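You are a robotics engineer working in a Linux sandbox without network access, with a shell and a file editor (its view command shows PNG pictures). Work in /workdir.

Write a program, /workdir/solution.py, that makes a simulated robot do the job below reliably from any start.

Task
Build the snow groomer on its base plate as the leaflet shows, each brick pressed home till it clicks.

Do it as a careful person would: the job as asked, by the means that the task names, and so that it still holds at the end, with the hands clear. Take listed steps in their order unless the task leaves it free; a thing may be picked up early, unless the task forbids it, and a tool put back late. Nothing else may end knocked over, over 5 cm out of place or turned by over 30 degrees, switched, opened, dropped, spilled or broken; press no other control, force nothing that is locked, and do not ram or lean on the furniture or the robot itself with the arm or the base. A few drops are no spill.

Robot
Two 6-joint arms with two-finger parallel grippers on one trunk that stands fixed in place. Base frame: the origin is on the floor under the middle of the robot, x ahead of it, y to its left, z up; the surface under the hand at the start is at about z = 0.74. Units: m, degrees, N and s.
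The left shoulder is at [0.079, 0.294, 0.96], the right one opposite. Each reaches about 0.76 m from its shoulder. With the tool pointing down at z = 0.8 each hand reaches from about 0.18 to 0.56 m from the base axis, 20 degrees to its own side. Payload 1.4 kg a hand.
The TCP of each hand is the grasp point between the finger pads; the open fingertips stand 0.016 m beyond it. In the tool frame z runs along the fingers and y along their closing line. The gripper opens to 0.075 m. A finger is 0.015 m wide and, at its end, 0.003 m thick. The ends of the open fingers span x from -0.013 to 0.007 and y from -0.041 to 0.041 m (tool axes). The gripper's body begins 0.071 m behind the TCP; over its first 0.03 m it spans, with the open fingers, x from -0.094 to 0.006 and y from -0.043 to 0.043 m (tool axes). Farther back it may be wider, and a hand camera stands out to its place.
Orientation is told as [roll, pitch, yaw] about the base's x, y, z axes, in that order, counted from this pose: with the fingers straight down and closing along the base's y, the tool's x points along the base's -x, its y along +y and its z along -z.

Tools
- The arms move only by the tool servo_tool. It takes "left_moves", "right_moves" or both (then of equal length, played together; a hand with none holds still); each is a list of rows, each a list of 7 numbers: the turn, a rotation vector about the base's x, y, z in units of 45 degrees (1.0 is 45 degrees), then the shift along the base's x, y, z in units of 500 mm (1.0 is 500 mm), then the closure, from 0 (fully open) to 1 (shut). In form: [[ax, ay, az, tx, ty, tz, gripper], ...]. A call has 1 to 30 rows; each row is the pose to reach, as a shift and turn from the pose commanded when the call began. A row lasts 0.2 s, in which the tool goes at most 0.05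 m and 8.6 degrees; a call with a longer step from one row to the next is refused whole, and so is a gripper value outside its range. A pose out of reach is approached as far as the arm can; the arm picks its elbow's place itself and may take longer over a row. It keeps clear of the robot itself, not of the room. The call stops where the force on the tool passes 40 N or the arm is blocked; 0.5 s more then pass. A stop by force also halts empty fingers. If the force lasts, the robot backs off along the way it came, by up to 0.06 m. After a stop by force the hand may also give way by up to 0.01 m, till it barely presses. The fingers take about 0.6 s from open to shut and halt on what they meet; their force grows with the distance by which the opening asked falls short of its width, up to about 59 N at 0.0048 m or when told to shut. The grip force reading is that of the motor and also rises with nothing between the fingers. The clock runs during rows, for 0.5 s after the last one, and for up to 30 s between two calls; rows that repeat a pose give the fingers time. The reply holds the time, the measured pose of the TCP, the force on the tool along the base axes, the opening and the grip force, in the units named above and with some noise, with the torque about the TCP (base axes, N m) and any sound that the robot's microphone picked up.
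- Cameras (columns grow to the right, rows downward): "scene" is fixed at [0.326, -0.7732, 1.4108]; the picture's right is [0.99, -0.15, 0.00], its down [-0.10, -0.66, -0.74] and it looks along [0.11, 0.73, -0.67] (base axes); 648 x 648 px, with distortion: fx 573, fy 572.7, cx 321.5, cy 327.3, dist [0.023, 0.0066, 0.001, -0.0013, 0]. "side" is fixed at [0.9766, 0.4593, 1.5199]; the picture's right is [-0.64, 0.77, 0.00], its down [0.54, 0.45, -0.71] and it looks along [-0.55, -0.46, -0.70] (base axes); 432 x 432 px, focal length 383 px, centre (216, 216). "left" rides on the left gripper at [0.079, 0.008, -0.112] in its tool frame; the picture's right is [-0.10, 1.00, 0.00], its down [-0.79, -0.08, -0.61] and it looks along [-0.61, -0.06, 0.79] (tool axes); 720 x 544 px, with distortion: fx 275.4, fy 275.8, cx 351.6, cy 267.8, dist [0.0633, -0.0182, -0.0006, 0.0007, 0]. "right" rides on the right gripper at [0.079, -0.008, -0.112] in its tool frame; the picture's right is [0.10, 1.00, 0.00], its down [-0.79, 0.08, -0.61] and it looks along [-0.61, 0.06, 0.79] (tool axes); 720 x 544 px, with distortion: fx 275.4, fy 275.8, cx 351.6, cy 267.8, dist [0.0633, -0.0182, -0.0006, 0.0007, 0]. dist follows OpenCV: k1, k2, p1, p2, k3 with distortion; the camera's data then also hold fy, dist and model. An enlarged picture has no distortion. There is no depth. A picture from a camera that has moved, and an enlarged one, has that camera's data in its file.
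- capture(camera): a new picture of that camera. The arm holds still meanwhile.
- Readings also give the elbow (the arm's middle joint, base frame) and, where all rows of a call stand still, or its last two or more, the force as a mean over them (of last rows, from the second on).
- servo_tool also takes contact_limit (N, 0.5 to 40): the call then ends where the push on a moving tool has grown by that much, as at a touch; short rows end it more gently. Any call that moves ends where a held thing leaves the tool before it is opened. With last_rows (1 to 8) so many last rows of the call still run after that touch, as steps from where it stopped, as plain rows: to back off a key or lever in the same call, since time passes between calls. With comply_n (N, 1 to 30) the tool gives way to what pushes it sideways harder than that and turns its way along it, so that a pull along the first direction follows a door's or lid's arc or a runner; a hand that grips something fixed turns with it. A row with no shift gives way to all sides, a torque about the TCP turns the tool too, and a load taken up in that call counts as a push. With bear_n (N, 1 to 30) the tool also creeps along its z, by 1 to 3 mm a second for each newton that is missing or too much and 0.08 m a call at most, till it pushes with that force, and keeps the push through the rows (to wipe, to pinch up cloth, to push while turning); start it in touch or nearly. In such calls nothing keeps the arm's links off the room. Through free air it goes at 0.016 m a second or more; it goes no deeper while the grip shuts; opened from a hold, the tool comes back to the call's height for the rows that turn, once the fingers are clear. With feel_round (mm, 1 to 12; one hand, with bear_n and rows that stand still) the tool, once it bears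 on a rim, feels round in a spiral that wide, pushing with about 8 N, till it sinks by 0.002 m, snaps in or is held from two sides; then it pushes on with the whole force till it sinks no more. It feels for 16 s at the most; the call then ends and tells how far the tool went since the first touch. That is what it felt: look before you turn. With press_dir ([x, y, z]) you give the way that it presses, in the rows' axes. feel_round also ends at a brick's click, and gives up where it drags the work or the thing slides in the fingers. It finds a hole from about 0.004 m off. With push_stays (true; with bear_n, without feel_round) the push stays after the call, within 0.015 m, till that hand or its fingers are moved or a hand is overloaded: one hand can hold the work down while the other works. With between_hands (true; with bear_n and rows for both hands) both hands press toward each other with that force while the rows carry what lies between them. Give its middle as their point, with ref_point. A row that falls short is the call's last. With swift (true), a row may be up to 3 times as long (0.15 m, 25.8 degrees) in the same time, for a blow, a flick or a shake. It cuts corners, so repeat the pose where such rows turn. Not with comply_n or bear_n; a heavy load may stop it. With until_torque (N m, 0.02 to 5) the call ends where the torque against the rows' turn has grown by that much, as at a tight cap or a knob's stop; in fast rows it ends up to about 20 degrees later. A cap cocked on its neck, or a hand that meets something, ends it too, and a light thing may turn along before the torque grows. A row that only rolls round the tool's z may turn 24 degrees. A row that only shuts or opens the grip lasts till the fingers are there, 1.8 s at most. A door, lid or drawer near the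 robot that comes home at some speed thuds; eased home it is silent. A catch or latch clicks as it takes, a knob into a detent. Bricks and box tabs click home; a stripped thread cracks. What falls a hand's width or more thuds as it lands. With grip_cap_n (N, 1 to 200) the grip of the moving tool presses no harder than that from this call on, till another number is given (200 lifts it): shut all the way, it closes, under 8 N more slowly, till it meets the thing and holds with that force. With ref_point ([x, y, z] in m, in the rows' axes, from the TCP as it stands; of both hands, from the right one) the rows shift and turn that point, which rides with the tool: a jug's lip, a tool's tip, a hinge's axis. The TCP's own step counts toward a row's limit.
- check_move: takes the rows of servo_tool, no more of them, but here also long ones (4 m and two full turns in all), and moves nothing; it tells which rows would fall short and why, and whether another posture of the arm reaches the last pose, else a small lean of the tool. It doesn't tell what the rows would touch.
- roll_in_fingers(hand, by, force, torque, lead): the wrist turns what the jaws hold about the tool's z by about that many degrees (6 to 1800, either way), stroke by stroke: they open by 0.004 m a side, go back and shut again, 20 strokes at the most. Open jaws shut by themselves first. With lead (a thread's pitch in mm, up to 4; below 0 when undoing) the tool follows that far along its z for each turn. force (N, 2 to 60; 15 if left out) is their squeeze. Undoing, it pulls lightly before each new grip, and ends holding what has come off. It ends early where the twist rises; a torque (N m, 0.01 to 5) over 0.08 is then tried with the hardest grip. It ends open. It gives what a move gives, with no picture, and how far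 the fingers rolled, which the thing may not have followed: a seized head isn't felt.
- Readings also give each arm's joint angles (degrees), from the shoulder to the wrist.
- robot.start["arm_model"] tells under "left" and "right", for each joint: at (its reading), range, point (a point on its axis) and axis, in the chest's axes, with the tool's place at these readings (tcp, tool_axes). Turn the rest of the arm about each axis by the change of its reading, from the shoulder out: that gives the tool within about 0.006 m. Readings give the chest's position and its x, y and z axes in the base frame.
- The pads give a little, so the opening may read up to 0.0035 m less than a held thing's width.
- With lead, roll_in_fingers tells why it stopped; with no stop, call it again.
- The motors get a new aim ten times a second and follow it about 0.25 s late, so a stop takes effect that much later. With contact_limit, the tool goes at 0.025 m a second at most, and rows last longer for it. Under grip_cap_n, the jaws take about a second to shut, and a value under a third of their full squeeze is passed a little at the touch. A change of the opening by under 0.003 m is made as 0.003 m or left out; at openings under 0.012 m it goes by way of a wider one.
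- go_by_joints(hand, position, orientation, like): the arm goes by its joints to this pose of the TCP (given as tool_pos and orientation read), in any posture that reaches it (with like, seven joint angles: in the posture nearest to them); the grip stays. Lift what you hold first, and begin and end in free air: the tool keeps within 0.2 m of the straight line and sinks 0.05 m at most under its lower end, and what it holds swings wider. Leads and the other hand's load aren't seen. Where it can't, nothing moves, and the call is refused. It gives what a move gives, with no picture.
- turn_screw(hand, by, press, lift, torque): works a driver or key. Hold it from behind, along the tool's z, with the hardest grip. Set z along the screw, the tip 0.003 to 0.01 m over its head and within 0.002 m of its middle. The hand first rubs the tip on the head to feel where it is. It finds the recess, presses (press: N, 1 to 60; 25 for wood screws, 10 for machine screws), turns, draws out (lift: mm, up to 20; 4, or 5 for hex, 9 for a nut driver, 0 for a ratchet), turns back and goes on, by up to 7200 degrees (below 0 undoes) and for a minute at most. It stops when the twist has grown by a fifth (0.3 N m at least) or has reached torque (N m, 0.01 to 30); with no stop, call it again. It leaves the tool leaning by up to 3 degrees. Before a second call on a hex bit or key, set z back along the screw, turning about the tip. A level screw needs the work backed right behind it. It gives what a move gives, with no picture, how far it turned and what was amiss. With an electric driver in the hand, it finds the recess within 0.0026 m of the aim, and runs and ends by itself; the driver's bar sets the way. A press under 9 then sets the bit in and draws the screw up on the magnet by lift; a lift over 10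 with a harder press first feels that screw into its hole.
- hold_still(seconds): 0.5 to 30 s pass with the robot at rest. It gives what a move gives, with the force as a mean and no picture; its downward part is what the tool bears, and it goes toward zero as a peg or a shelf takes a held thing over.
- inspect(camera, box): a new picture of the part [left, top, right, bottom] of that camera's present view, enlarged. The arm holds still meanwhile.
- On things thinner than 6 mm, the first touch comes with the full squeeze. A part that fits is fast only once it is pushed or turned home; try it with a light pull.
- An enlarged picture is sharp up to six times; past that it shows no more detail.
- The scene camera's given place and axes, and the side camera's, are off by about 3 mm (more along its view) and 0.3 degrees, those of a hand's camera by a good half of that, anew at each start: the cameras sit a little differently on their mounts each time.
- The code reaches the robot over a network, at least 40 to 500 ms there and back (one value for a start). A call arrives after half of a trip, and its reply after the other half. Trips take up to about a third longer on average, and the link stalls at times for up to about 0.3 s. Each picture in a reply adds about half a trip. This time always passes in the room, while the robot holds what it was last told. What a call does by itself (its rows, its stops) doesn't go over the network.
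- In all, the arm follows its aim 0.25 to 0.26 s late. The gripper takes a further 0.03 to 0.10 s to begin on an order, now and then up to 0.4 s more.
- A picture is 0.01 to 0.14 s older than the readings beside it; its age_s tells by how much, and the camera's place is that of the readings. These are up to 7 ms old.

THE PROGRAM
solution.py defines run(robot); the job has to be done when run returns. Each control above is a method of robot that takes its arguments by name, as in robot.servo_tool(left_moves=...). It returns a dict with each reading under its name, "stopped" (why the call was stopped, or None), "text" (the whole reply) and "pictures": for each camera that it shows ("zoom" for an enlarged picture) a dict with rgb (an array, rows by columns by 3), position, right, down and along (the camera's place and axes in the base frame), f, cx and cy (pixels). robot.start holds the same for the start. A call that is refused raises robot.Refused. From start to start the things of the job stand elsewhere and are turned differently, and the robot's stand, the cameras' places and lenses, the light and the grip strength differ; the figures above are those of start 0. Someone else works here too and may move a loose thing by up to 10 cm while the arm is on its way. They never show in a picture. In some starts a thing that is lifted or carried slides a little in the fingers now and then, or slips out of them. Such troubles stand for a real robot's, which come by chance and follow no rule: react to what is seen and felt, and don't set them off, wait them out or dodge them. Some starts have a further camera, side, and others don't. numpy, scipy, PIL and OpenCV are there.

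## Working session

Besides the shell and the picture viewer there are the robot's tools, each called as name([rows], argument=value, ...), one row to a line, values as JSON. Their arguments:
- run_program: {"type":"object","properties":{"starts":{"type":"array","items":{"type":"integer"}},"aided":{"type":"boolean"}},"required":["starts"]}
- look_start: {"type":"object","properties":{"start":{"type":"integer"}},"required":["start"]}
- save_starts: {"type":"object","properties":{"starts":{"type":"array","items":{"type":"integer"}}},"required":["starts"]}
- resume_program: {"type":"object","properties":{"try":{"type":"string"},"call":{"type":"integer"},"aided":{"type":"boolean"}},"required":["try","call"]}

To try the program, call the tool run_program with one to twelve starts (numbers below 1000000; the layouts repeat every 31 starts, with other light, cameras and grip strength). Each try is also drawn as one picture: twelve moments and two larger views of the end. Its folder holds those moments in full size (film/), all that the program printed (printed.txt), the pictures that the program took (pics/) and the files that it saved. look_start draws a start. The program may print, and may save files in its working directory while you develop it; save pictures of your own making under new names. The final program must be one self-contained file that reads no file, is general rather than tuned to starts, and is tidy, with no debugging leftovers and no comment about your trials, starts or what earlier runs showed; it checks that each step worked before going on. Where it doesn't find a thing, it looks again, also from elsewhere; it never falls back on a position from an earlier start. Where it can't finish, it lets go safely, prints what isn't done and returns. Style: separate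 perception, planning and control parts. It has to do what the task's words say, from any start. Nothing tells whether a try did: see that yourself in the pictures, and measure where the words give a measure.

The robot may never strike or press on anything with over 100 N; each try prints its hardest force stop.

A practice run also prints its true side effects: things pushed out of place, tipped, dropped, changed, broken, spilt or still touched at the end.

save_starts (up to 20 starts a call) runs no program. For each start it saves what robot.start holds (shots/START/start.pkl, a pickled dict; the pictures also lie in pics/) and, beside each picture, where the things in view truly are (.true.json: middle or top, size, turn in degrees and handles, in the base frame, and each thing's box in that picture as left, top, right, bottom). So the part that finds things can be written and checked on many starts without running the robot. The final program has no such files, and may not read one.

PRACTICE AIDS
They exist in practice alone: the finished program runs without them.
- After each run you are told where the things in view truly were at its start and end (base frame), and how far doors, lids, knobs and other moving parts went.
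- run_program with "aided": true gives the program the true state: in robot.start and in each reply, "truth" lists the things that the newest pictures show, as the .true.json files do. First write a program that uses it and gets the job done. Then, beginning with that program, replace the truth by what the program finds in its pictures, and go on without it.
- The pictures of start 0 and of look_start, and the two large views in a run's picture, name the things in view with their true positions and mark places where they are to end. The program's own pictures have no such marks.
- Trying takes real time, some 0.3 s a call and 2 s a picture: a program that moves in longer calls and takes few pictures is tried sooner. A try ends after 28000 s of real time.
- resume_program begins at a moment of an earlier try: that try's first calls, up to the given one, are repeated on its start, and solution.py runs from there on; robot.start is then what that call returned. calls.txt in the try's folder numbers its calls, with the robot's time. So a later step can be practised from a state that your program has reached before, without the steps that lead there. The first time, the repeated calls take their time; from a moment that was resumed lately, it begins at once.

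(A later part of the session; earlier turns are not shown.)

```bash
cd /workdir; ls; wc -l src/*.py
```

```text
__pycache__
bak
data
dev
exp
pics
runs
shots
solution.py
src
start0
view
   166 src/a_geometry.py
   146 src/b_bricks.py
   257 src/c_vision.py
   286 src/d_survey.py
   124 src/e_calib.py
   192 src/f_plan.py
   444 src/g_grasps.py
   173 src/h_arm.py
   407 src/i_work.py
   239 src/j_job.py
  2434 total
# Notes
## Leaflet (same 15 bricks in all 31 layouts). Plate 12 (u) x 8 (v), pitch 16 mm, brick 19.2 high, plates 6.4, studs ~4.2
step2: grey 2x4 u0-1 v2-5 L0; yellow slope 2x4 u10-11 v2-5 L0 (studs u=10, slopes to +u)
step3: black slope 2x2 u7-8 v1-2 and v5-6 L0 (studs u=7)
step4: black 2x4 u3-6 v1-2 and v5-6 L0
step5: yellow 1x2 u7 v1-2, v5-6 L1; red 2x6 u5-6 v1-6 L1
step6: red 2x6 u3-4 v1-6 L1
step7: white 2x4 u5-6 v2-5 L2
step8: red plate 2x4 u5-6 v2-5 L3; red slope 2x4 u3-4 v2-5 L2 (studs u=4, slopes to -u)
step9: grey round 1x1 u4 v2 L3; orange round 2x2 u5-6 v3-4 L3+1/3
shots/N/ hold start.pkl + truth for layouts 0..30
```

```bash
cd /workdir; cat src/a_geometry.py src/b_bricks.py src/e_calib.py
```

```text
"""Builds the snow groomer of the leaflet on its base plate."""
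import functools
import itertools
from dataclasses import dataclass, field, replace

import cv2
import numpy as np
from scipy.optimize import least_squares, linear_sum_assignment
from scipy.spatial import ConvexHull
from scipy.spatial.transform import Rotation

# ======================================================================================
# Geometry
# ======================================================================================

UP = np.array([0.0, 0.0, 1.0])
NO_POINTS = np.zeros((0, 3))
TOOL_DOWN = np.diag([-1.0, 1.0, -1.0])


def unit(v):
    return v / np.maximum(np.linalg.norm(v, axis=-1, keepdims=True), 1e-12)


def wrap(angle, period=2 * np.pi):
    return (angle + period / 2) % period - period / 2


def frame(position=(0, 0, 0), rotation=None):
    pose = np.eye(4)
    pose[:3, 3] = position
    if rotation is not None:
        pose[:3, :3] = rotation
    return pose


def turn(vector):
    return cv2.Rodrigues(np.asarray(vector, float))[0]


def rotvec(rotation):
    return Rotation.from_matrix(rotation[:3, :3]).as_rotvec()


def twist(v):
    """The pose with shift v[:3] and rotation vector v[3:6]."""
    return frame(v[:3], turn(v[3:6]))


def twists(rows):
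    poses = np.tile(np.eye(4), (len(rows), 1, 1))
    poses[:, :3, :3], poses[:, :3, 3] = Rotation.from_rotvec(rows[:, 3:]).as_matrix(), rows[:, :3]
    return poses


def untwist(pose):
    return np.r_[pose[:3, 3], rotvec(pose)]


def upright(x, y, z, yaw):
    return frame((x, y, z), turn(UP * yaw))


def yaw_of(pose):
    return np.arctan2(pose[1, 0] - pose[0, 1], pose[0, 0] + pose[1, 1])


def tilt_of(pose):
    return np.arccos(np.clip(pose[2, 2], -1, 1))


def inv(pose):
    return frame(-pose[:3, :3].T @ pose[:3, 3], pose[:3, :3].T)


def apply(pose, points):
    return np.asarray(points) @ pose[:3, :3].T + pose[:3, 3]


def shifted(pose, shift):
    """One pose or a stack of them, moved along the base's axes."""
    return pose + frame(shift) - np.eye(4)


def raised(pose, height):
    return shifted(pose, UP * height)


def displacement(a, b):
    """The shift and the turn, in the base's axes, that take the first pose to the second."""
    return np.r_[(b - a)[:3, 3], rotvec(b[:3, :3] @ a[:3, :3].T)]


def displaced(pose, by):
    return frame(pose[:3, 3] + by[:3], turn(by[3:]) @ pose[:3, :3])


def between(a, b, share):
    return displaced(a, share * displacement(a, b))


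def tool_rotation(heading, tilt):
    """The fingers close across the heading and point along it by the tilt; the camera is behind them."""
    return turn(UP * heading) @ turn([0, -tilt, 0]) @ TOOL_DOWN


def gap(a, b):
    """Distance and angle between two poses."""
    return np.linalg.norm(displacement(a, b).reshape(2, 3), axis=1)


class Kinematics:
    """One arm's joints, from the arm model in the start readings. Angles are in radians."""

    def __init__(self, model, chest):
        used = [i for i, axis in enumerate(model["axis"]) if np.any(axis)]
        self.used = used
        self.at = np.radians(model["at"])[used]
        self.low, self.high = np.radians(model["range"])[used].T
        self.points = np.array(model["point"])[used] + chest
        self.axes = unit(np.array(model["axis"], float)[used])
        left, _, right = np.linalg.svd(np.array(model["tool_axes"]).T)
        self.tool = frame(np.array(model["tcp"]) + chest, left @ right)
        base, shoulder, elbow, wrist, roll = self.points[:5]
        self.base = base[:2]
        self.shoulder = np.array([np.linalg.norm(shoulder[:2] - base[:2]), shoulder[2]])
        self.upper, self.fore = np.linalg.norm(elbow - shoulder), np.linalg.norm(wrist - elbow)
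        centre = roll + self.axes[4] * ((wrist - roll) @ self.axes[4])
        self.drop = np.linalg.norm(centre - wrist)
        self.centre = apply(inv(self.tool), centre)
        self.signs = np.array([self.axes[0, 2], 1, 1, 1,
                               np.sign(self.axes[4, :2] @ (shoulder - base)[:2]),
                               np.sign(self.axes[5] @ self.tool[:3, 2])])
        self.zero = np.zeros(6)
        self.zero = self.at - self.inverse(self.tool)

    def forward(self, q):
        pose = np.eye(4)
        for point, axis, angle in zip(self.points, self.axes, q - self.at):
            rotation = turn(axis * angle)
            pose = pose @ frame(point - rotation @ point, rotation)
        return pose @ self.tool

    def torques(self, q, wrench):
        """The joint torques with which the tool exerts this force and this torque about the TCP."""
        pose = self.forward(q)
        return np.array([displacement(pose, self.forward(q + step)) for step in 1e-5 * np.eye(6)]) @ wrench / 1e-5

    def inverse(self, pose):
        """Joint angles (elbow up) for one pose or a stack of them; NaN where out of reach."""
        x, z = pose[..., :3, 0], pose[..., :3, 2]
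        centre = pose[..., :3, :3] @ self.centre + pose[..., :3, 3]
        out = centre[..., :2] - self.base
        azimuth = np.arctan2(out[..., 1], out[..., 0])
        radial = np.stack([np.cos(azimuth), np.sin(azimuth), 0 * azimuth], -1)
        normal = np.cross(UP, radial)
        pitch = np.arctan2((z * radial).sum(-1), z[..., 2]) % (2 * np.pi)
        roll = np.arcsin(np.clip((z * normal).sum(-1), -1, 1))
        back = unit(np.cross(normal, z))
        spin = np.arctan2((np.cross(back, x) * z).sum(-1), (back * x).sum(-1))
        r = np.linalg.norm(out, axis=-1) - self.drop * np.sin(pitch) - self.shoulder[0]
        h = centre[..., 2] - self.drop * np.cos(pitch) - self.shoulder[1]
        cosine = (r * r + h * h - self.upper ** 2 - self.fore ** 2) / (2 * self.upper * self.fore)
        bend = np.arccos(np.where(abs(cosine) <= 1, cosine, np.nan))
        lean = np.arctan2(r, h) - np.arctan2(self.fore * np.sin(bend), self.upper + self.fore * np.cos(bend))
        return np.stack([azimuth, lean, bend, pitch - lean - bend, roll, spin], -1) * self.signs + self.zero


# ======================================================================================
# The bricks, the leaflet and the hand
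# ======================================================================================

PITCH, BRICK, THIN = 0.016, 0.0192, 0.0064
STUD_HEIGHT, STUD_RADIUS, STUD_BORE = 0.0042, 0.00463, 0.00292
PLAY = 0.00025      # a side stands this far inside its grid line, and its lower edge as far up
LIP = 0.0069        # height of the low side of a slope


def hull_planes(points):
    return ConvexHull(points).equations


def line_samples(a, b, step):
    count = max(2, int(np.linalg.norm(b - a) / step))
    share = (np.arange(count)[:, None] + 0.5) / count
    return a + share * (b - a), np.tile(unit(b - a), (count, 1))


def ring_samples(centres, radius, count):
    a = 2 * np.pi * (np.arange(count) + 0.5) / count
    ring, along = np.c_[np.cos(a), np.sin(a), 0 * a], np.c_[-np.sin(a), np.cos(a), 0 * a]
    return (np.asarray(centres)[:, None] + radius * ring).reshape(-1, 3), np.tile(along, (len(centres), 1))


class Shape:
    """A kind of brick. Its origin is the middle of its underside; a slope falls toward +x."""

    def __init__(self, name, colour, nx, ny, height=BRICK, form="box"):
        self.name, self.colour, self.height, self.form = name, colour, height, form
        self.half = np.array([nx, ny]) * PITCH / 2 - PLAY
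        self.radius = self.half[0] if form == "round" else np.linalg.norm(self.half)
        self.period = 2 * np.pi if form == "slope" else np.pi / 2 if nx == ny else np.pi
        if form == "round" and nx == 1:
            self.period = np.pi / 6
        self.turns = np.array([upright(0, 0, 0, a) for a in np.arange(0, 2 * np.pi - 0.01, self.period)])
        self.studs = np.array([[(i - (nx - 1) / 2) * PITCH, (j - (ny - 1) / 2) * PITCH, height]
                               for i in range(1 if form == "slope" else nx) for j in range(ny)])
        hx, hy = self.half
        if form == "round":
            self.corners = ring_samples([[0, 0, PLAY], [0, 0, height]], hx, 24)[0]
            body = [ring_samples([[0, 0, z]], hx, 16 * nx + 12) for z in (PLAY, height)]
        else:
            section = [(-hx, PLAY), (hx, PLAY), (hx, height), (-hx, height)]
            if form == "slope":
                section[2:3] = [(hx, LIP), (0, height)]
            ends = np.array([[[x, y, z] for x, z in section] for y in (-hy, hy)])
            self.corners = ends.reshape(-1, 3)
            edges = list(zip(*ends)) + [(end[i - 1], end[i]) for end in ends for i in range(len(end))]
            body = [line_samples(a, b, 0.002) for a, b in edges]
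        self.planes = hull_planes(self.corners)
        tops = self.studs + UP * STUD_HEIGHT
        rings = [ring_samples(tops, STUD_RADIUS, 12), ring_samples(tops, STUD_BORE, 12),
                 ring_samples(self.studs, STUD_RADIUS, 12)]
        self.points = np.vstack([p for p, _ in body + rings])
        self.tangents = np.vstack([t for _, t in body + rings])
        self.on_body = np.arange(len(self.points)) < sum(len(p) for p, _ in body)
        self.outline = np.vstack([self.corners, ring_samples(tops, STUD_RADIUS, 8)[0]])

    def __repr__(self):
        return self.name


BASE_PLATE = Shape("base plate", "blue", 12, 8, THIN)
GREY_2X4 = Shape("grey 2x4 brick", "grey", 2, 4)
BLACK_2X4 = Shape("black 2x4 brick", "black", 2, 4)
WHITE_2X4 = Shape("white 2x4 brick", "white", 2, 4)
RED_2X6 = Shape("red 2x6 brick", "red", 2, 6)
RED_PLATE = Shape("red 2x4 plate", "red", 2, 4, THIN)
YELLOW_1X2 = Shape("yellow 1x2 brick", "yellow", 1, 2)
YELLOW_SLOPE = Shape("yellow 2x4 slope", "yellow", 2, 4, form="slope")
RED_SLOPE = Shape("red 2x4 slope", "red", 2, 4, form="slope")
BLACK_SLOPE = Shape("black 2x2 slope", "black", 2, 2, form="slope")
GREY_ROUND = Shape("grey round brick", "grey", 1, 1, form="round")
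ORANGE_ROUND = Shape("orange round brick", "orange", 2, 2, form="round")


@dataclass(eq=False)
class Seat:
    """Where the leaflet puts a brick: its middle in studs from the plate's corner stud."""
    step: int
    shape: Shape
    u: float
    v: float
    level: float
    turned: float = 0

    @property
    def pose(self):
        return upright((self.u - 5.5) * PITCH, (self.v - 3.5) * PITCH, THIN + self.level * BRICK,
                       np.radians(self.turned))


LEAFLET = [
    Seat(2, GREY_2X4, 0.5, 3.5, 0), Seat(2, YELLOW_SLOPE, 10.5, 3.5, 0),
    Seat(3, BLACK_SLOPE, 7.5, 1.5, 0), Seat(3, BLACK_SLOPE, 7.5, 5.5, 0),
    Seat(4, BLACK_2X4, 4.5, 1.5, 0, 90), Seat(4, BLACK_2X4, 4.5, 5.5, 0, 90),
    Seat(5, YELLOW_1X2, 7, 1.5, 1), Seat(5, YELLOW_1X2, 7, 5.5, 1), Seat(5, RED_2X6, 5.5, 3.5, 1),
    Seat(6, RED_2X6, 3.5, 3.5, 1),
    Seat(7, WHITE_2X4, 5.5, 3.5, 2),
    Seat(8, RED_PLATE, 5.5, 3.5, 3), Seat(8, RED_SLOPE, 3.5, 3.5, 2, 180),
    Seat(9, GREY_ROUND, 4, 2, 3), Seat(9, ORANGE_ROUND, 5.5, 3.5, 3 + THIN / BRICK),
]

TABLE = 0.74        # about; the true height is measured
OPEN = 0.075
TIP = 0.016         # the fingertips' place along the tool's z
FINGER_POINT = np.array([0.0071, 0.0, 0.0138])       # between the fingers' corners that stand out in their camera
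# Sections of a finger, from its tip up: z, least x, greatest x, thickness (tool frame).
FINGER = np.array([[TIP, -0.0055, 0.007, 0.0025], [-0.012, -0.030, 0.007, 0.0067],
                   [-0.033, -0.052, 0.008, 0.016], [-0.060, -0.097, 0.009, 0.028]])


def box_points(low, high, step=1.0):
    axes = [np.linspace(a, b, int((b - a) / step) + 2) for a, b in zip(low, high)]
    return np.array(list(itertools.product(*axes)))


# The gripper's body, the wrist motor, the camera's arm and the camera (tool frame).
HAND = np.vstack([box_points((-0.097, -0.055, -0.1), (0.009, 0.055, -0.06), 0.041),
                  box_points((-0.135, -0.03, -0.2), (-0.07, 0.03, -0.14)),
                  box_points((0.0, -0.008, -0.131), (0.075, 0.008, -0.13), 0.02),
                  apply(frame((0.086, 0, -0.122), turn([0, -0.66, 0])),
                        box_points((-0.011, -0.019, -0.011), (0.011, 0.019, 0.011), 0.02))])


def hand_blocks(opening, grown):
    """Corner points of the convex pieces of the hand that its own camera sees."""
    fingers = [np.array([[x, side * (opening / 2 + y), z + grown] for z, x0, x1, thick in FINGER[i:i + 2]
                         for x in (x0 - grown, x1 + grown) for y in (-grown / 2, thick + grown)])
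               for side in (-1, 1) for i in range(len(FINGER) - 1)]
    return fingers + [box_points((-0.097, -0.06, -0.12), (0.009 + grown, 0.06, -0.06 + grown))]


@functools.lru_cache(None)
def hand_points(narrowest, widest):
    """Points on the hand while the fingers move between two openings."""
    points = []
    for z in TIP - np.array([0, 3, 6, 10, 14, 19, 25, 32, 40, 50, 62]) / 1000:
        x0, x1, thick = (np.interp(-z, -FINGER[:, 0], FINGER[:, i]) for i in (1, 2, 3))
        points += [[x, side * y, z] for x in np.linspace(x0, x1, 3 + int((x1 - x0) / 0.02))
                   for y in (narrowest / 2, widest / 2 + thick) for side in (-1, 1)]
    return np.vstack([points, HAND])


# ======================================================================================
# Perception: where the hands truly are
# ======================================================================================

class ArmModel:
    """How a hand and its camera differ from the motor readings.

    The values are the joints' offsets, their sag, the camera's mount, and the TCP's error in a middle posture.
    The last is small, since the readings are zeroed there."""

    USUAL = np.r_[np.radians([0, -0.2, 0.6, 0, 0, 0, 0.6, 0, 0.7]), np.zeros(9)]
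    SPREAD = np.r_[np.radians([0.6, 0.4, 0.6, 3.5, 2.5, 2.5, 0.3, 0.5, 0.4]), [0.002] * 3, [0.003] * 3, [0.0015] * 3]

    def __init__(self, kinematics, mount):
        self.kinematics, self.mount, self.base = kinematics, mount, kinematics.base
        self.middle = kinematics.inverse(frame((self.base[0] + 0.35, self.base[1], TABLE + 0.15), TOOL_DOWN))
        self.adopt(self.USUAL)
        self.leeway = np.array([0.05, 0.05, 0.03, 0.1, 0.1, 0.2])
        self.tips = None        # the middle between the fingertips in the camera's frame

    def adopt(self, values):
        self.values, forward = values, self.kinematics.forward
        self.shift = values[15:] - (forward(self.middle + self.offsets(self.middle)) - forward(self.middle))[:3, 3]
        self.true_mount = self.mount @ twist(values[9:15])

    def offsets(self, q):
        """True joint angles less read ones."""
        upper, fore, hand = np.moveaxis(np.sin(np.cumsum((q - self.kinematics.zero)[..., 1:4], -1)), -1, 0)
        sag = np.stack([0 * hand, upper + 0.6 * fore - 1.2, fore - 0.9, hand, 0 * hand, 0 * hand], -1)
        return self.values[:6] + sag * np.r_[0, self.values[6:9], 0, 0]

    def forward(self, q):
        """The true pose of the tool at these readings."""
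        return shifted(self.kinematics.forward(q + self.offsets(q)), self.shift)

    def correction(self, q):
        """Takes the read tool pose at these joint angles to the true one."""
        return self.forward(q) @ inv(self.kinematics.forward(q))

    def joints(self, pose):
        """The readings that go with a true pose or a stack of them; NaN where out of reach."""
        true = self.kinematics.inverse(shifted(pose, -self.shift))
        return true - self.offsets(true - self.offsets(true))

    def margin(self, pose):
        """How far, in degrees, the pose is from a joint's end or a stretched elbow."""
        q, low = self.joints(pose), self.kinematics.low.copy()
        low[2] = self.kinematics.zero[2] + np.radians(12) + max(0, -self.values[2])
        return np.nan_to_num(np.degrees(np.minimum(q - low, self.kinematics.high - q).min(-1)), nan=-90.0)


def finger_corner(view, guess):
    """The pixel of a finger's corner, or None unless it stands out as a dark wedge against plain ground."""
    grey = cv2.getRectSubPix(view.rgb.mean(2).astype(np.float32), (41, 41), tuple(guess))
    patch = cv2.resize(grey, None, fx=5, fy=5, interpolation=cv2.INTER_CUBIC)
    finger, ground = np.percentile(patch[150:], 10), np.median(patch[:100])
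    dark = regions(patch < (finger + ground) / 2)
    if not dark or ground < 1.5 * finger:
        return None
    column, row = pixels_of(dark[0]).T
    corner = np.array([column[row < row.min() + 12].mean(), row.min()])
    distance = np.linalg.norm(np.stack(np.meshgrid(*[np.arange(205)] * 2), -1) - corner, axis=2)
    around = patch[(distance < 35) & ~morph(dark[0], cv2.MORPH_DILATE, 21)]
    if abs(corner - 102).max() > 50 or not 0.24 < dark[0][distance < 35].mean() < 0.36:
        return None
    return guess + (corner - 102) / 5 if np.percentile(around, 97) < 1.35 * np.percentile(around, 3) else None


def find_fingertips(views, mount, opening):
    """The middle between the open fingers' corners in the camera's frame, or None."""
    lens, across, rays = views[0], np.array([0, (opening + FINGER[0, 3]) / 2, 0]), []
    for side in (-1, 1):
        guess = lens.pixels(apply(inv(mount), FINGER_POINT + side * across))
        corners = [c for c in (finger_corner(view, guess) for view in views) if c is not None]
        if not corners:
            return None
        rays.append(np.r_[(np.median(corners, axis=0) - lens.c) / lens.f, 1])
    depths = np.linalg.lstsq(np.c_[-rays[0], rays[1]], 2 * across @ mount[:3, :3], rcond=None)[0]
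    middle = depths @ rays / 2
    return middle if np.linalg.norm(apply(mount, middle) - FINGER_POINT) < 0.012 else None


@dataclass
class Sighting:
    """The base plate's pose in a hand camera's frame, with the arm's readings at that moment."""
    model: ArmModel
    q: np.ndarray
    read: np.ndarray
    plate: np.ndarray

    def seen(self):
        return self.model.correction(self.q) @ self.read @ self.model.true_mount @ self.plate


def scatter(sightings, plate):
    """How far from that pose the worst quarter of the sightings put the plate."""
    return np.percentile([gap(s.seen(), plate)[0] for s in sightings], 75)


def calibrate(sightings):
    """Fits the arms' errors so that all sightings show one level plate, and returns its pose."""
    arms = list(dict.fromkeys(s.model for s in sightings))

    def unpack(x):
        for arm, values in zip(arms, x[4:].reshape(len(arms), -1)):
            arm.adopt(values)
        return upright(*x[:4])

    def misfit(x):
        plate = unpack(x)
        terms = [(arm.values - arm.USUAL) / arm.SPREAD for arm in arms] + [[(plate[2, 3] - TABLE) / 0.01]]
        for s in sightings:
            shift = 0.0007 + 0.002 * np.linalg.norm(s.plate[:3, 3])
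            terms.append(untwist(inv(plate) @ s.seen()) / np.r_[[shift] * 3, [0.004] * 3])
        for arm in arms:
            if arm.tips is not None:
                terms.append((apply(arm.true_mount, arm.tips) - FINGER_POINT) / 0.0002)
        return np.concatenate(terms)

    guess = sightings[0].seen()
    start = np.concatenate([[*guess[:2, 3], TABLE, yaw_of(guess)]] + [arm.values for arm in arms])
    return unpack(least_squares(misfit, start, x_scale=0.003, loss="soft_l1", f_scale=2.0, max_nfev=25).x)
```

```bash
cd /workdir; cat src/f_plan.py src/h_arm.py
```

```text
# ======================================================================================
# Planning: what is where, and how much room it leaves
# ======================================================================================

@dataclass(eq=False)
class Brick:
    shape: Shape
    pose: np.ndarray
    shades: list = field(default_factory=list)
    astray: bool = False        # it doesn't stand upright on the mat


class Mat:
    """The part of the table that has been seen to be bare mat, with the holes that things make filled in."""

    CELL = 0.005

    def __init__(self):
        axes = [np.arange(low, high, self.CELL) for low, high in WORK_AREA.T]
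        self.cells = np.stack(np.meshgrid(*axes, indexing="ij"), -1)
        self.seen = np.zeros(self.cells.shape[:2], bool)
        self.inset = np.zeros(self.seen.shape)

    def add(self, view, colours, table):
        points = np.dstack([self.cells, np.full(self.seen.shape, table)])
        pixels = view.project(points)
        self.seen |= morph(view.inside(pixels) & view.at(colours.mat, pixels), cv2.MORPH_OPEN, 3)
        whole = morph(np.pad(self.seen, 40), cv2.MORPH_CLOSE, 0.17 / self.CELL)
        self.inset = cv2.distanceTransform(whole.astype(np.uint8), cv2.DIST_L2, 5)[40:-40, 40:-40] * self.CELL

    def depth(self, points):
        """How far inside the mat's edge the points are."""
        index = np.round((points[..., :2] - WORK_AREA[0]) / self.CELL).astype(int).clip(0, np.array(self.seen.shape) - 1)
        return self.inset[index[..., 0], index[..., 1]]


class World:
    """What the robot knows of the table and the things on it."""

    def __init__(self):
        self.table, self.mat = TABLE, Mat()
        self.plate, self.plate_lost = None, False
        self.loose, self.built, self.in_hand = [], [], None
        self.dropped = []       # bricks that got away, with the poses that they last had

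    def model(self, without=None):
        """The plate and what is built on it, in the plate's frame."""
        return alone(BASE_PLATE) + [(seat.shape, seat.pose) for seat in self.built if seat is not without]

    def bricks(self, without=None):
        return [(brick.shape, brick.pose) for brick in self.loose if brick is not without]

    def things(self, without=None):
        model = [] if self.plate is None else [(shape, self.plate @ pose) for shape, pose in self.model(without)]
        return model + self.bricks(without)

    def to_build(self):
        return [seat for seat in LEAFLET if seat not in self.built]

    def missing(self):
        """The shapes that are still needed and whose places aren't known."""
        shapes = [seat.shape for seat in self.to_build()]
        for brick in filter(None, self.loose + [self.in_hand]):
            shapes.remove(brick.shape)
        return shapes

    def add(self, finds):
        """Takes in the finds that stand for missing bricks, best first."""
        for find in sorted(finds, key=lambda find: -find.score):
            fitting = [shape for shape in self.missing() if alike(shape, find.shape)]
            if fitting and all(gap(brick.pose, find.pose)[0] > 0.014 for brick in self.loose):
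                self.loose.append(Brick(fitting[0], self.level(find.pose), [find.shade]))
        self.name_by_shade()

    def lookalikes(self):
        """The loose bricks that only their shade tells apart."""
        return [brick for brick in self.loose if alike(brick.shape, GREY_2X4)]

    def name_by_shade(self):
        bricks = self.lookalikes()
        shapes = [shape for shape in self.missing() + [brick.shape for brick in bricks] if alike(shape, GREY_2X4)]
        if bricks:
            misfit = np.subtract.outer([np.median(b.shades) for b in bricks], [SHADES[s.colour] for s in shapes]) ** 2
            for i, j in zip(*linear_sum_assignment(misfit * [[min(len(b.shades), 5)] for b in bricks])):
                bricks[i].shape = shapes[j]

    def level(self, pose):
        """The pose as it must be for a thing that stands on the table."""
        return upright(*pose[:2, 3], self.table, yaw_of(pose))

    def place(self, brick, pose):
        """Notes where a brick lies."""
        corners = apply(inv(self.plate) @ pose, brick.shape.corners)
        brick.astray = tilt_of(pose) > 0.12 or (abs(corners[:, :2]) < BASE_PLATE.half - 0.003).all(1).any()
        brick.pose = pose if brick.astray else self.level(pose)


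class Blocks:
    """Upright boxes that stand for things, two for each: one for its body and one for its studs."""

    def __init__(self, things):
        rows = []
        for shape, pose in things:
            if tilt_of(pose) < 0.08:
                low, high = shape.studs.min(0), shape.studs.max(0)
                x, y, top = apply(pose, (low + high) / 2)
                rows.append([*pose[:2, 3], yaw_of(pose), *shape.half, top])
                rows.append([x, y, yaw_of(pose), *((high - low)[:2] / 2 + STUD_RADIUS), top + STUD_HEIGHT])
            else:
                points = apply(pose, shape.outline)
                centre, sides, angle = cv2.minAreaRect(points[:, :2].astype(np.float32))
                rows += [[*centre, np.radians(angle), sides[0] / 2, sides[1] / 2, points[:, 2].max()]] * 2
        rows = np.array(rows).reshape(-1, 6)
        self.centre, self.yaw, self.half, self.top = rows[:, :2], rows[:, 2], rows[:, 3:5], rows[:, 5]

    def beside(self, points):
        """The level distance from each point to each box."""
        x, y = np.moveaxis(points[..., None, :2] - self.centre, -1, 0)
        cos, sin = np.cos(self.yaw), np.sin(self.yaw)
        return np.hypot(np.maximum(abs(x * cos + y * sin) - self.half[:, 0], 0),
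                        np.maximum(abs(y * cos - x * sin) - self.half[:, 1], 0))

    def room(self, points):
        """The distance, sideways or upward, from each point to each box."""
        return np.maximum(self.beside(points), points[..., 2:] - self.top)

    def lift(self, points, aside):
        """How far the points have to rise to be over every box that is within `aside` of them."""
        return np.where(self.beside(points) < aside, self.top - points[:, 2:], -1).max(initial=-1)


@functools.lru_cache(None)
def footing(shape):
    """Points all round the underside of a shape."""
    return shape.points[shape.on_body & (shape.points[:, 2] < 0.001)][::2]


def route(arm, start, goal, points, world, over):
    """Poses that take the hand up, across and down; `points` ride with the tool and pass over all things."""
    ends = arm.joints(np.array([start, goal]))
    if np.isnan(ends).any():
        return [goal]
    count = 1 + int(max(gap(start, goal)[0] / 0.025, np.degrees(abs(ends[1] - ends[0]).max()) / 6))
    blocks, poses, needed = Blocks(world.things()), [], world.table + BRICK + STUD_HEIGHT + over
    for share in np.linspace(0, 1, count + 1):
        pose = arm.forward(ends[0] + share * (ends[1] - ends[0]))
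        pose[2, 3] = start[2, 3] + share * (goal - start)[2, 3]
        swept = apply(pose, points)
        poses.append((pose, swept[:, 2].min()))
        needed = max(needed, swept[:, 2].min() + blocks.lift(swept, 0.02) + over)
    across = [within_reach(arm, raised(pose, max(0, needed - lowest))) for pose, lowest in poses]
    return across[:1] + across + across[-1:] + [goal]


def within_reach(arm, pose):
    """The pose itself, or the nearest one toward the arm's base that the arm reaches."""
    inward = unit(np.r_[arm.base - pose[:2, 3], 0])
    for distance in np.arange(0, 0.05, 0.004):
        if arm.margin(shifted(pose, inward * distance)) > 0:
            return shifted(pose, inward * distance)
    return pose


def stance(arm, azimuth, radius, height, tilt, spin=0):
    """A tool pose given round the arm's base; angles in degrees."""
    azimuth, tilt, spin = np.radians([azimuth, tilt, spin])
    position = np.r_[arm.base + radius * np.array([np.cos(azimuth), np.sin(azimuth)]), TABLE + height]
    return frame(position, tool_rotation(azimuth, tilt) @ turn(UP * spin))


def calibration_poses(arm, plate, count):
    """Poses of widely differing joint angles from which the hand's camera has a clear view of the plate."""
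    inward = -np.sign(arm.base[1])
    poses = np.array([stance(arm, inward * azimuth, *rest) for azimuth in (-25, 0, 20, 40)
                      for rest in itertools.product((0.22, 0.33, 0.44), (0.14, 0.24), (-15, 5, 25, 45), range(-90, 91, 30))])
    corners, good = apply(plate, BASE_PLATE.corners), []
    for pose in poses[arm.margin(poses) > 10]:
        camera = pose @ arm.true_mount
        x, y, z = apply(inv(camera), corners).T
        sight = camera[:3, 3] - plate[:3, 3]
        if (z > 0.05).all() and (abs(x / z) < 1.0).all() and (abs(y / z + 0.5) < 0.33).all() \
                and unit(sight)[2] > 0.4 and apply(pose, HAND)[:, 2].min() > TABLE + 0.12:
            good.append(pose)
    if not good:
        return []
    joints = arm.joints(np.array(good)) * [1, 1, 1, 1, 1, 0.4]
    chosen = [int(np.argmin([np.linalg.norm((pose - plate)[:3, 3]) for pose in good]))]
    while len(chosen) < min(count, len(good)):
        chosen.append(int(np.linalg.norm(joints[:, None] - joints[chosen], axis=2).min(1).argmax()))
    return [good[i] for i in sorted(chosen, key=lambda i: joints[i, 5])]


# ======================================================================================
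# Control: moving and looking with one arm
# ======================================================================================

class Mishap(Exception):
    """A step went wrong; what the world no longer knows has been struck from it."""


class OutOfReach(Mishap):
    """A closer look has shown that the step can't be taken as planned."""


class Link:
    """Passes calls to the robot and keeps its newest readings."""

    def __init__(self, robot):
        self.robot, self.readings = robot, dict(robot.start)
        self.clicks = self.pops = 0     # a brick clicks as it goes home and pops if it comes loose again

    @property
    def bricks_home(self):
        return self.clicks - self.pops

    def call(self, name, **arguments):
        try:
            reply = getattr(self.robot, name)(**arguments)
        except self.robot.Refused as refusal:
            raise Mishap(f"the robot refused a call: {refusal}") from None
        self.readings.update(reply)
        heard = str(reply.get("heard", ""))
        self.clicks += heard.count("click")
        self.pops += heard.count("pop")
        return reply


def zoom_box(view, points, least, most_zoom=5.5):
    """A box of the view's proportions round these points, no smaller than `least` pixels across."""
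    pixels = view.project(points).clip(0, view.size)
    low, high = pixels.min(0), pixels.max(0)
    share = np.clip(max(((high - low) / view.size).max(), least / view.size[0]), 1 / most_zoom, 1)
    half = view.size * share / 2
    middle = np.clip((low + high) / 2, half, view.size - half)
    return [int(round(edge)) for edge in np.r_[middle - half, middle + half]]


class Camera:
    def __init__(self, link, name):
        self.link, self.name = link, name
        self.lens = View(link.readings["pictures"][name])

    def look(self, points=None, least=0):
        """A new picture, enlarged round the points if any are given."""
        if points is None:
            return View(self.link.call("capture", camera=self.name)["pictures"][self.name])
        box = zoom_box(self.lens, points, least)
        return View(self.link.call("inspect", camera=self.name, box=box)["pictures"]["zoom"])


class Arm(Camera):
    """One arm and its camera. Poses given to it and told by it are true ones, as far as its errors are known."""

    ROW_SHIFT, ROW_TURN = 0.04, np.radians(7.5)
    STIFFNESS = np.array([300, 300, 200, 12, 12, 12])       # of the joints' motors, N m to a radian

    def __init__(self, link, name):
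        super().__init__(link, name)
        kinematics = Kinematics(link.readings["arm_model"][name], np.array(link.readings["chest position"]))
        self.model = ArmModel(kinematics, inv(self.read) @ self.lens.told)
        self.closure = 0.0

    def __repr__(self):
        return self.name + " hand"

    def reading(self, what):
        return self.link.readings[f"{self.name}_{what}"]

    @property
    def read(self):
        rotation = Rotation.from_euler("xyz", self.reading("orientation"), degrees=True).as_matrix()
        return frame(self.reading("tool_pos"), rotation @ TOOL_DOWN)

    @property
    def q(self):
        return np.radians(self.reading("joint angles"))[self.model.kinematics.used]

    @property
    def opening(self):
        return float(self.reading("opening"))

    @property
    def force(self):
        return np.array(self.reading("contact_force"))

    @property
    def pose(self):
        return self.model.correction(self.q) @ self.read

    def as_read(self, pose):
        """What the readings will tell when the hand truly has this pose."""
        q = self.model.joints(pose)
        return inv(self.model.correction(self.q if np.isnan(q).any() else q)) @ pose

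    def play(self, reads, **options):
        """Sends a list of read poses as the rows of one call."""
        now = self.read
        rows = [[*(np.degrees(rotvec(p[:3, :3] @ now[:3, :3].T)) / 45), *((p - now)[:3, 3] / 0.5), self.closure]
                for p in reads]
        return self.link.call("servo_tool", **{self.name + "_moves": np.array(rows).tolist()}, **options)

    def rows_through(self, reads, row_shift):
        rows, start = [], self.read
        for goal in reads:
            distance, angle = gap(start, goal)
            count = int(np.ceil(max(distance / row_shift, angle / self.ROW_TURN, 1e-9)))
            rows += [between(start, goal, k / count) for k in range(1, count + 1)]
            start = goal
        return rows

    def move(self, *goals, row_shift=ROW_SHIFT, **options):
        """Goes through the poses in straight lines; ends early where a call is stopped."""
        rows = self.rows_through([self.as_read(goal) for goal in goals], row_shift)
        while True:
            reply = self.play(rows[:30], **options)
            if len(rows) <= 30 or reply["stopped"] or "out of reach" in reply["text"]:
                return reply
            rows = self.rows_through(rows[30:], row_shift * 1.01)

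    def bear(self, force, rows, **options):
        """Creeps down, for so many rows, till it pushes with that force."""
        return self.play([self.read] * rows, bear_n=force, press_dir=(-UP).tolist(), **options)

    def press(self, force, point):
        """Pushes straight down through a point with about that force, while the hand rests on something.

        The motors are soft, so each joint is sent ahead by as much as its share of the load makes it give."""
        kinematics, q, push = self.model.kinematics, self.q, -force * UP
        torque = -np.array(self.reading("wrist_torque"))
        exerted = np.r_[-max(self.force[2], 0) * UP, torque]
        wanted = np.r_[push, torque + 0.8 * (np.cross(point - self.pose[:3, 3], push) - torque)]
        old, new = (q + kinematics.torques(q, wrench) / self.STIFFNESS for wrench in (exerted, wanted))
        step = displacement(kinematics.forward(old), kinematics.forward(new))
        count = max(4, int(np.linalg.norm(step[3:]) / self.ROW_TURN) + 1)
        return self.play([displaced(self.read, step * min(k / count, 1)) for k in range(1, count + 3)])

    def set_opening(self, opening):
        """The opening that the next rows will ask for."""
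        self.closure = float(np.clip(1 - opening / OPEN, 0, 1))

    def grip(self, opening, **options):
        self.set_opening(opening)
        return self.play([self.read], **options)

    def placed(self, view):
        """Puts a view of this hand's camera where it truly was."""
        view.tool = self.model.correction(view.q) @ view.read
        view.pose, view.leeway = view.tool @ self.model.true_mount, self.model.leeway
        return view

    def mounted(self, view):
        """Places a new view and marks what the hand hides in it."""
        mount = self.model.true_mount
        view.q, view.read = self.q, view.told @ inv(self.model.mount)
        self.placed(view)
        view.blockers = [hull_planes(apply(inv(mount), block)) for block in hand_blocks(self.opening, 0.001)]
        view.hand_mask = np.any([silhouette(view, apply(view.tool, block))
                                 for block in hand_blocks(self.opening, 0.004)], axis=0)
        return view

    def look(self, points=None, least=0):
        self.lens.pose = self.pose @ self.model.true_mount
        return self.mounted(super().look(points, least))
```

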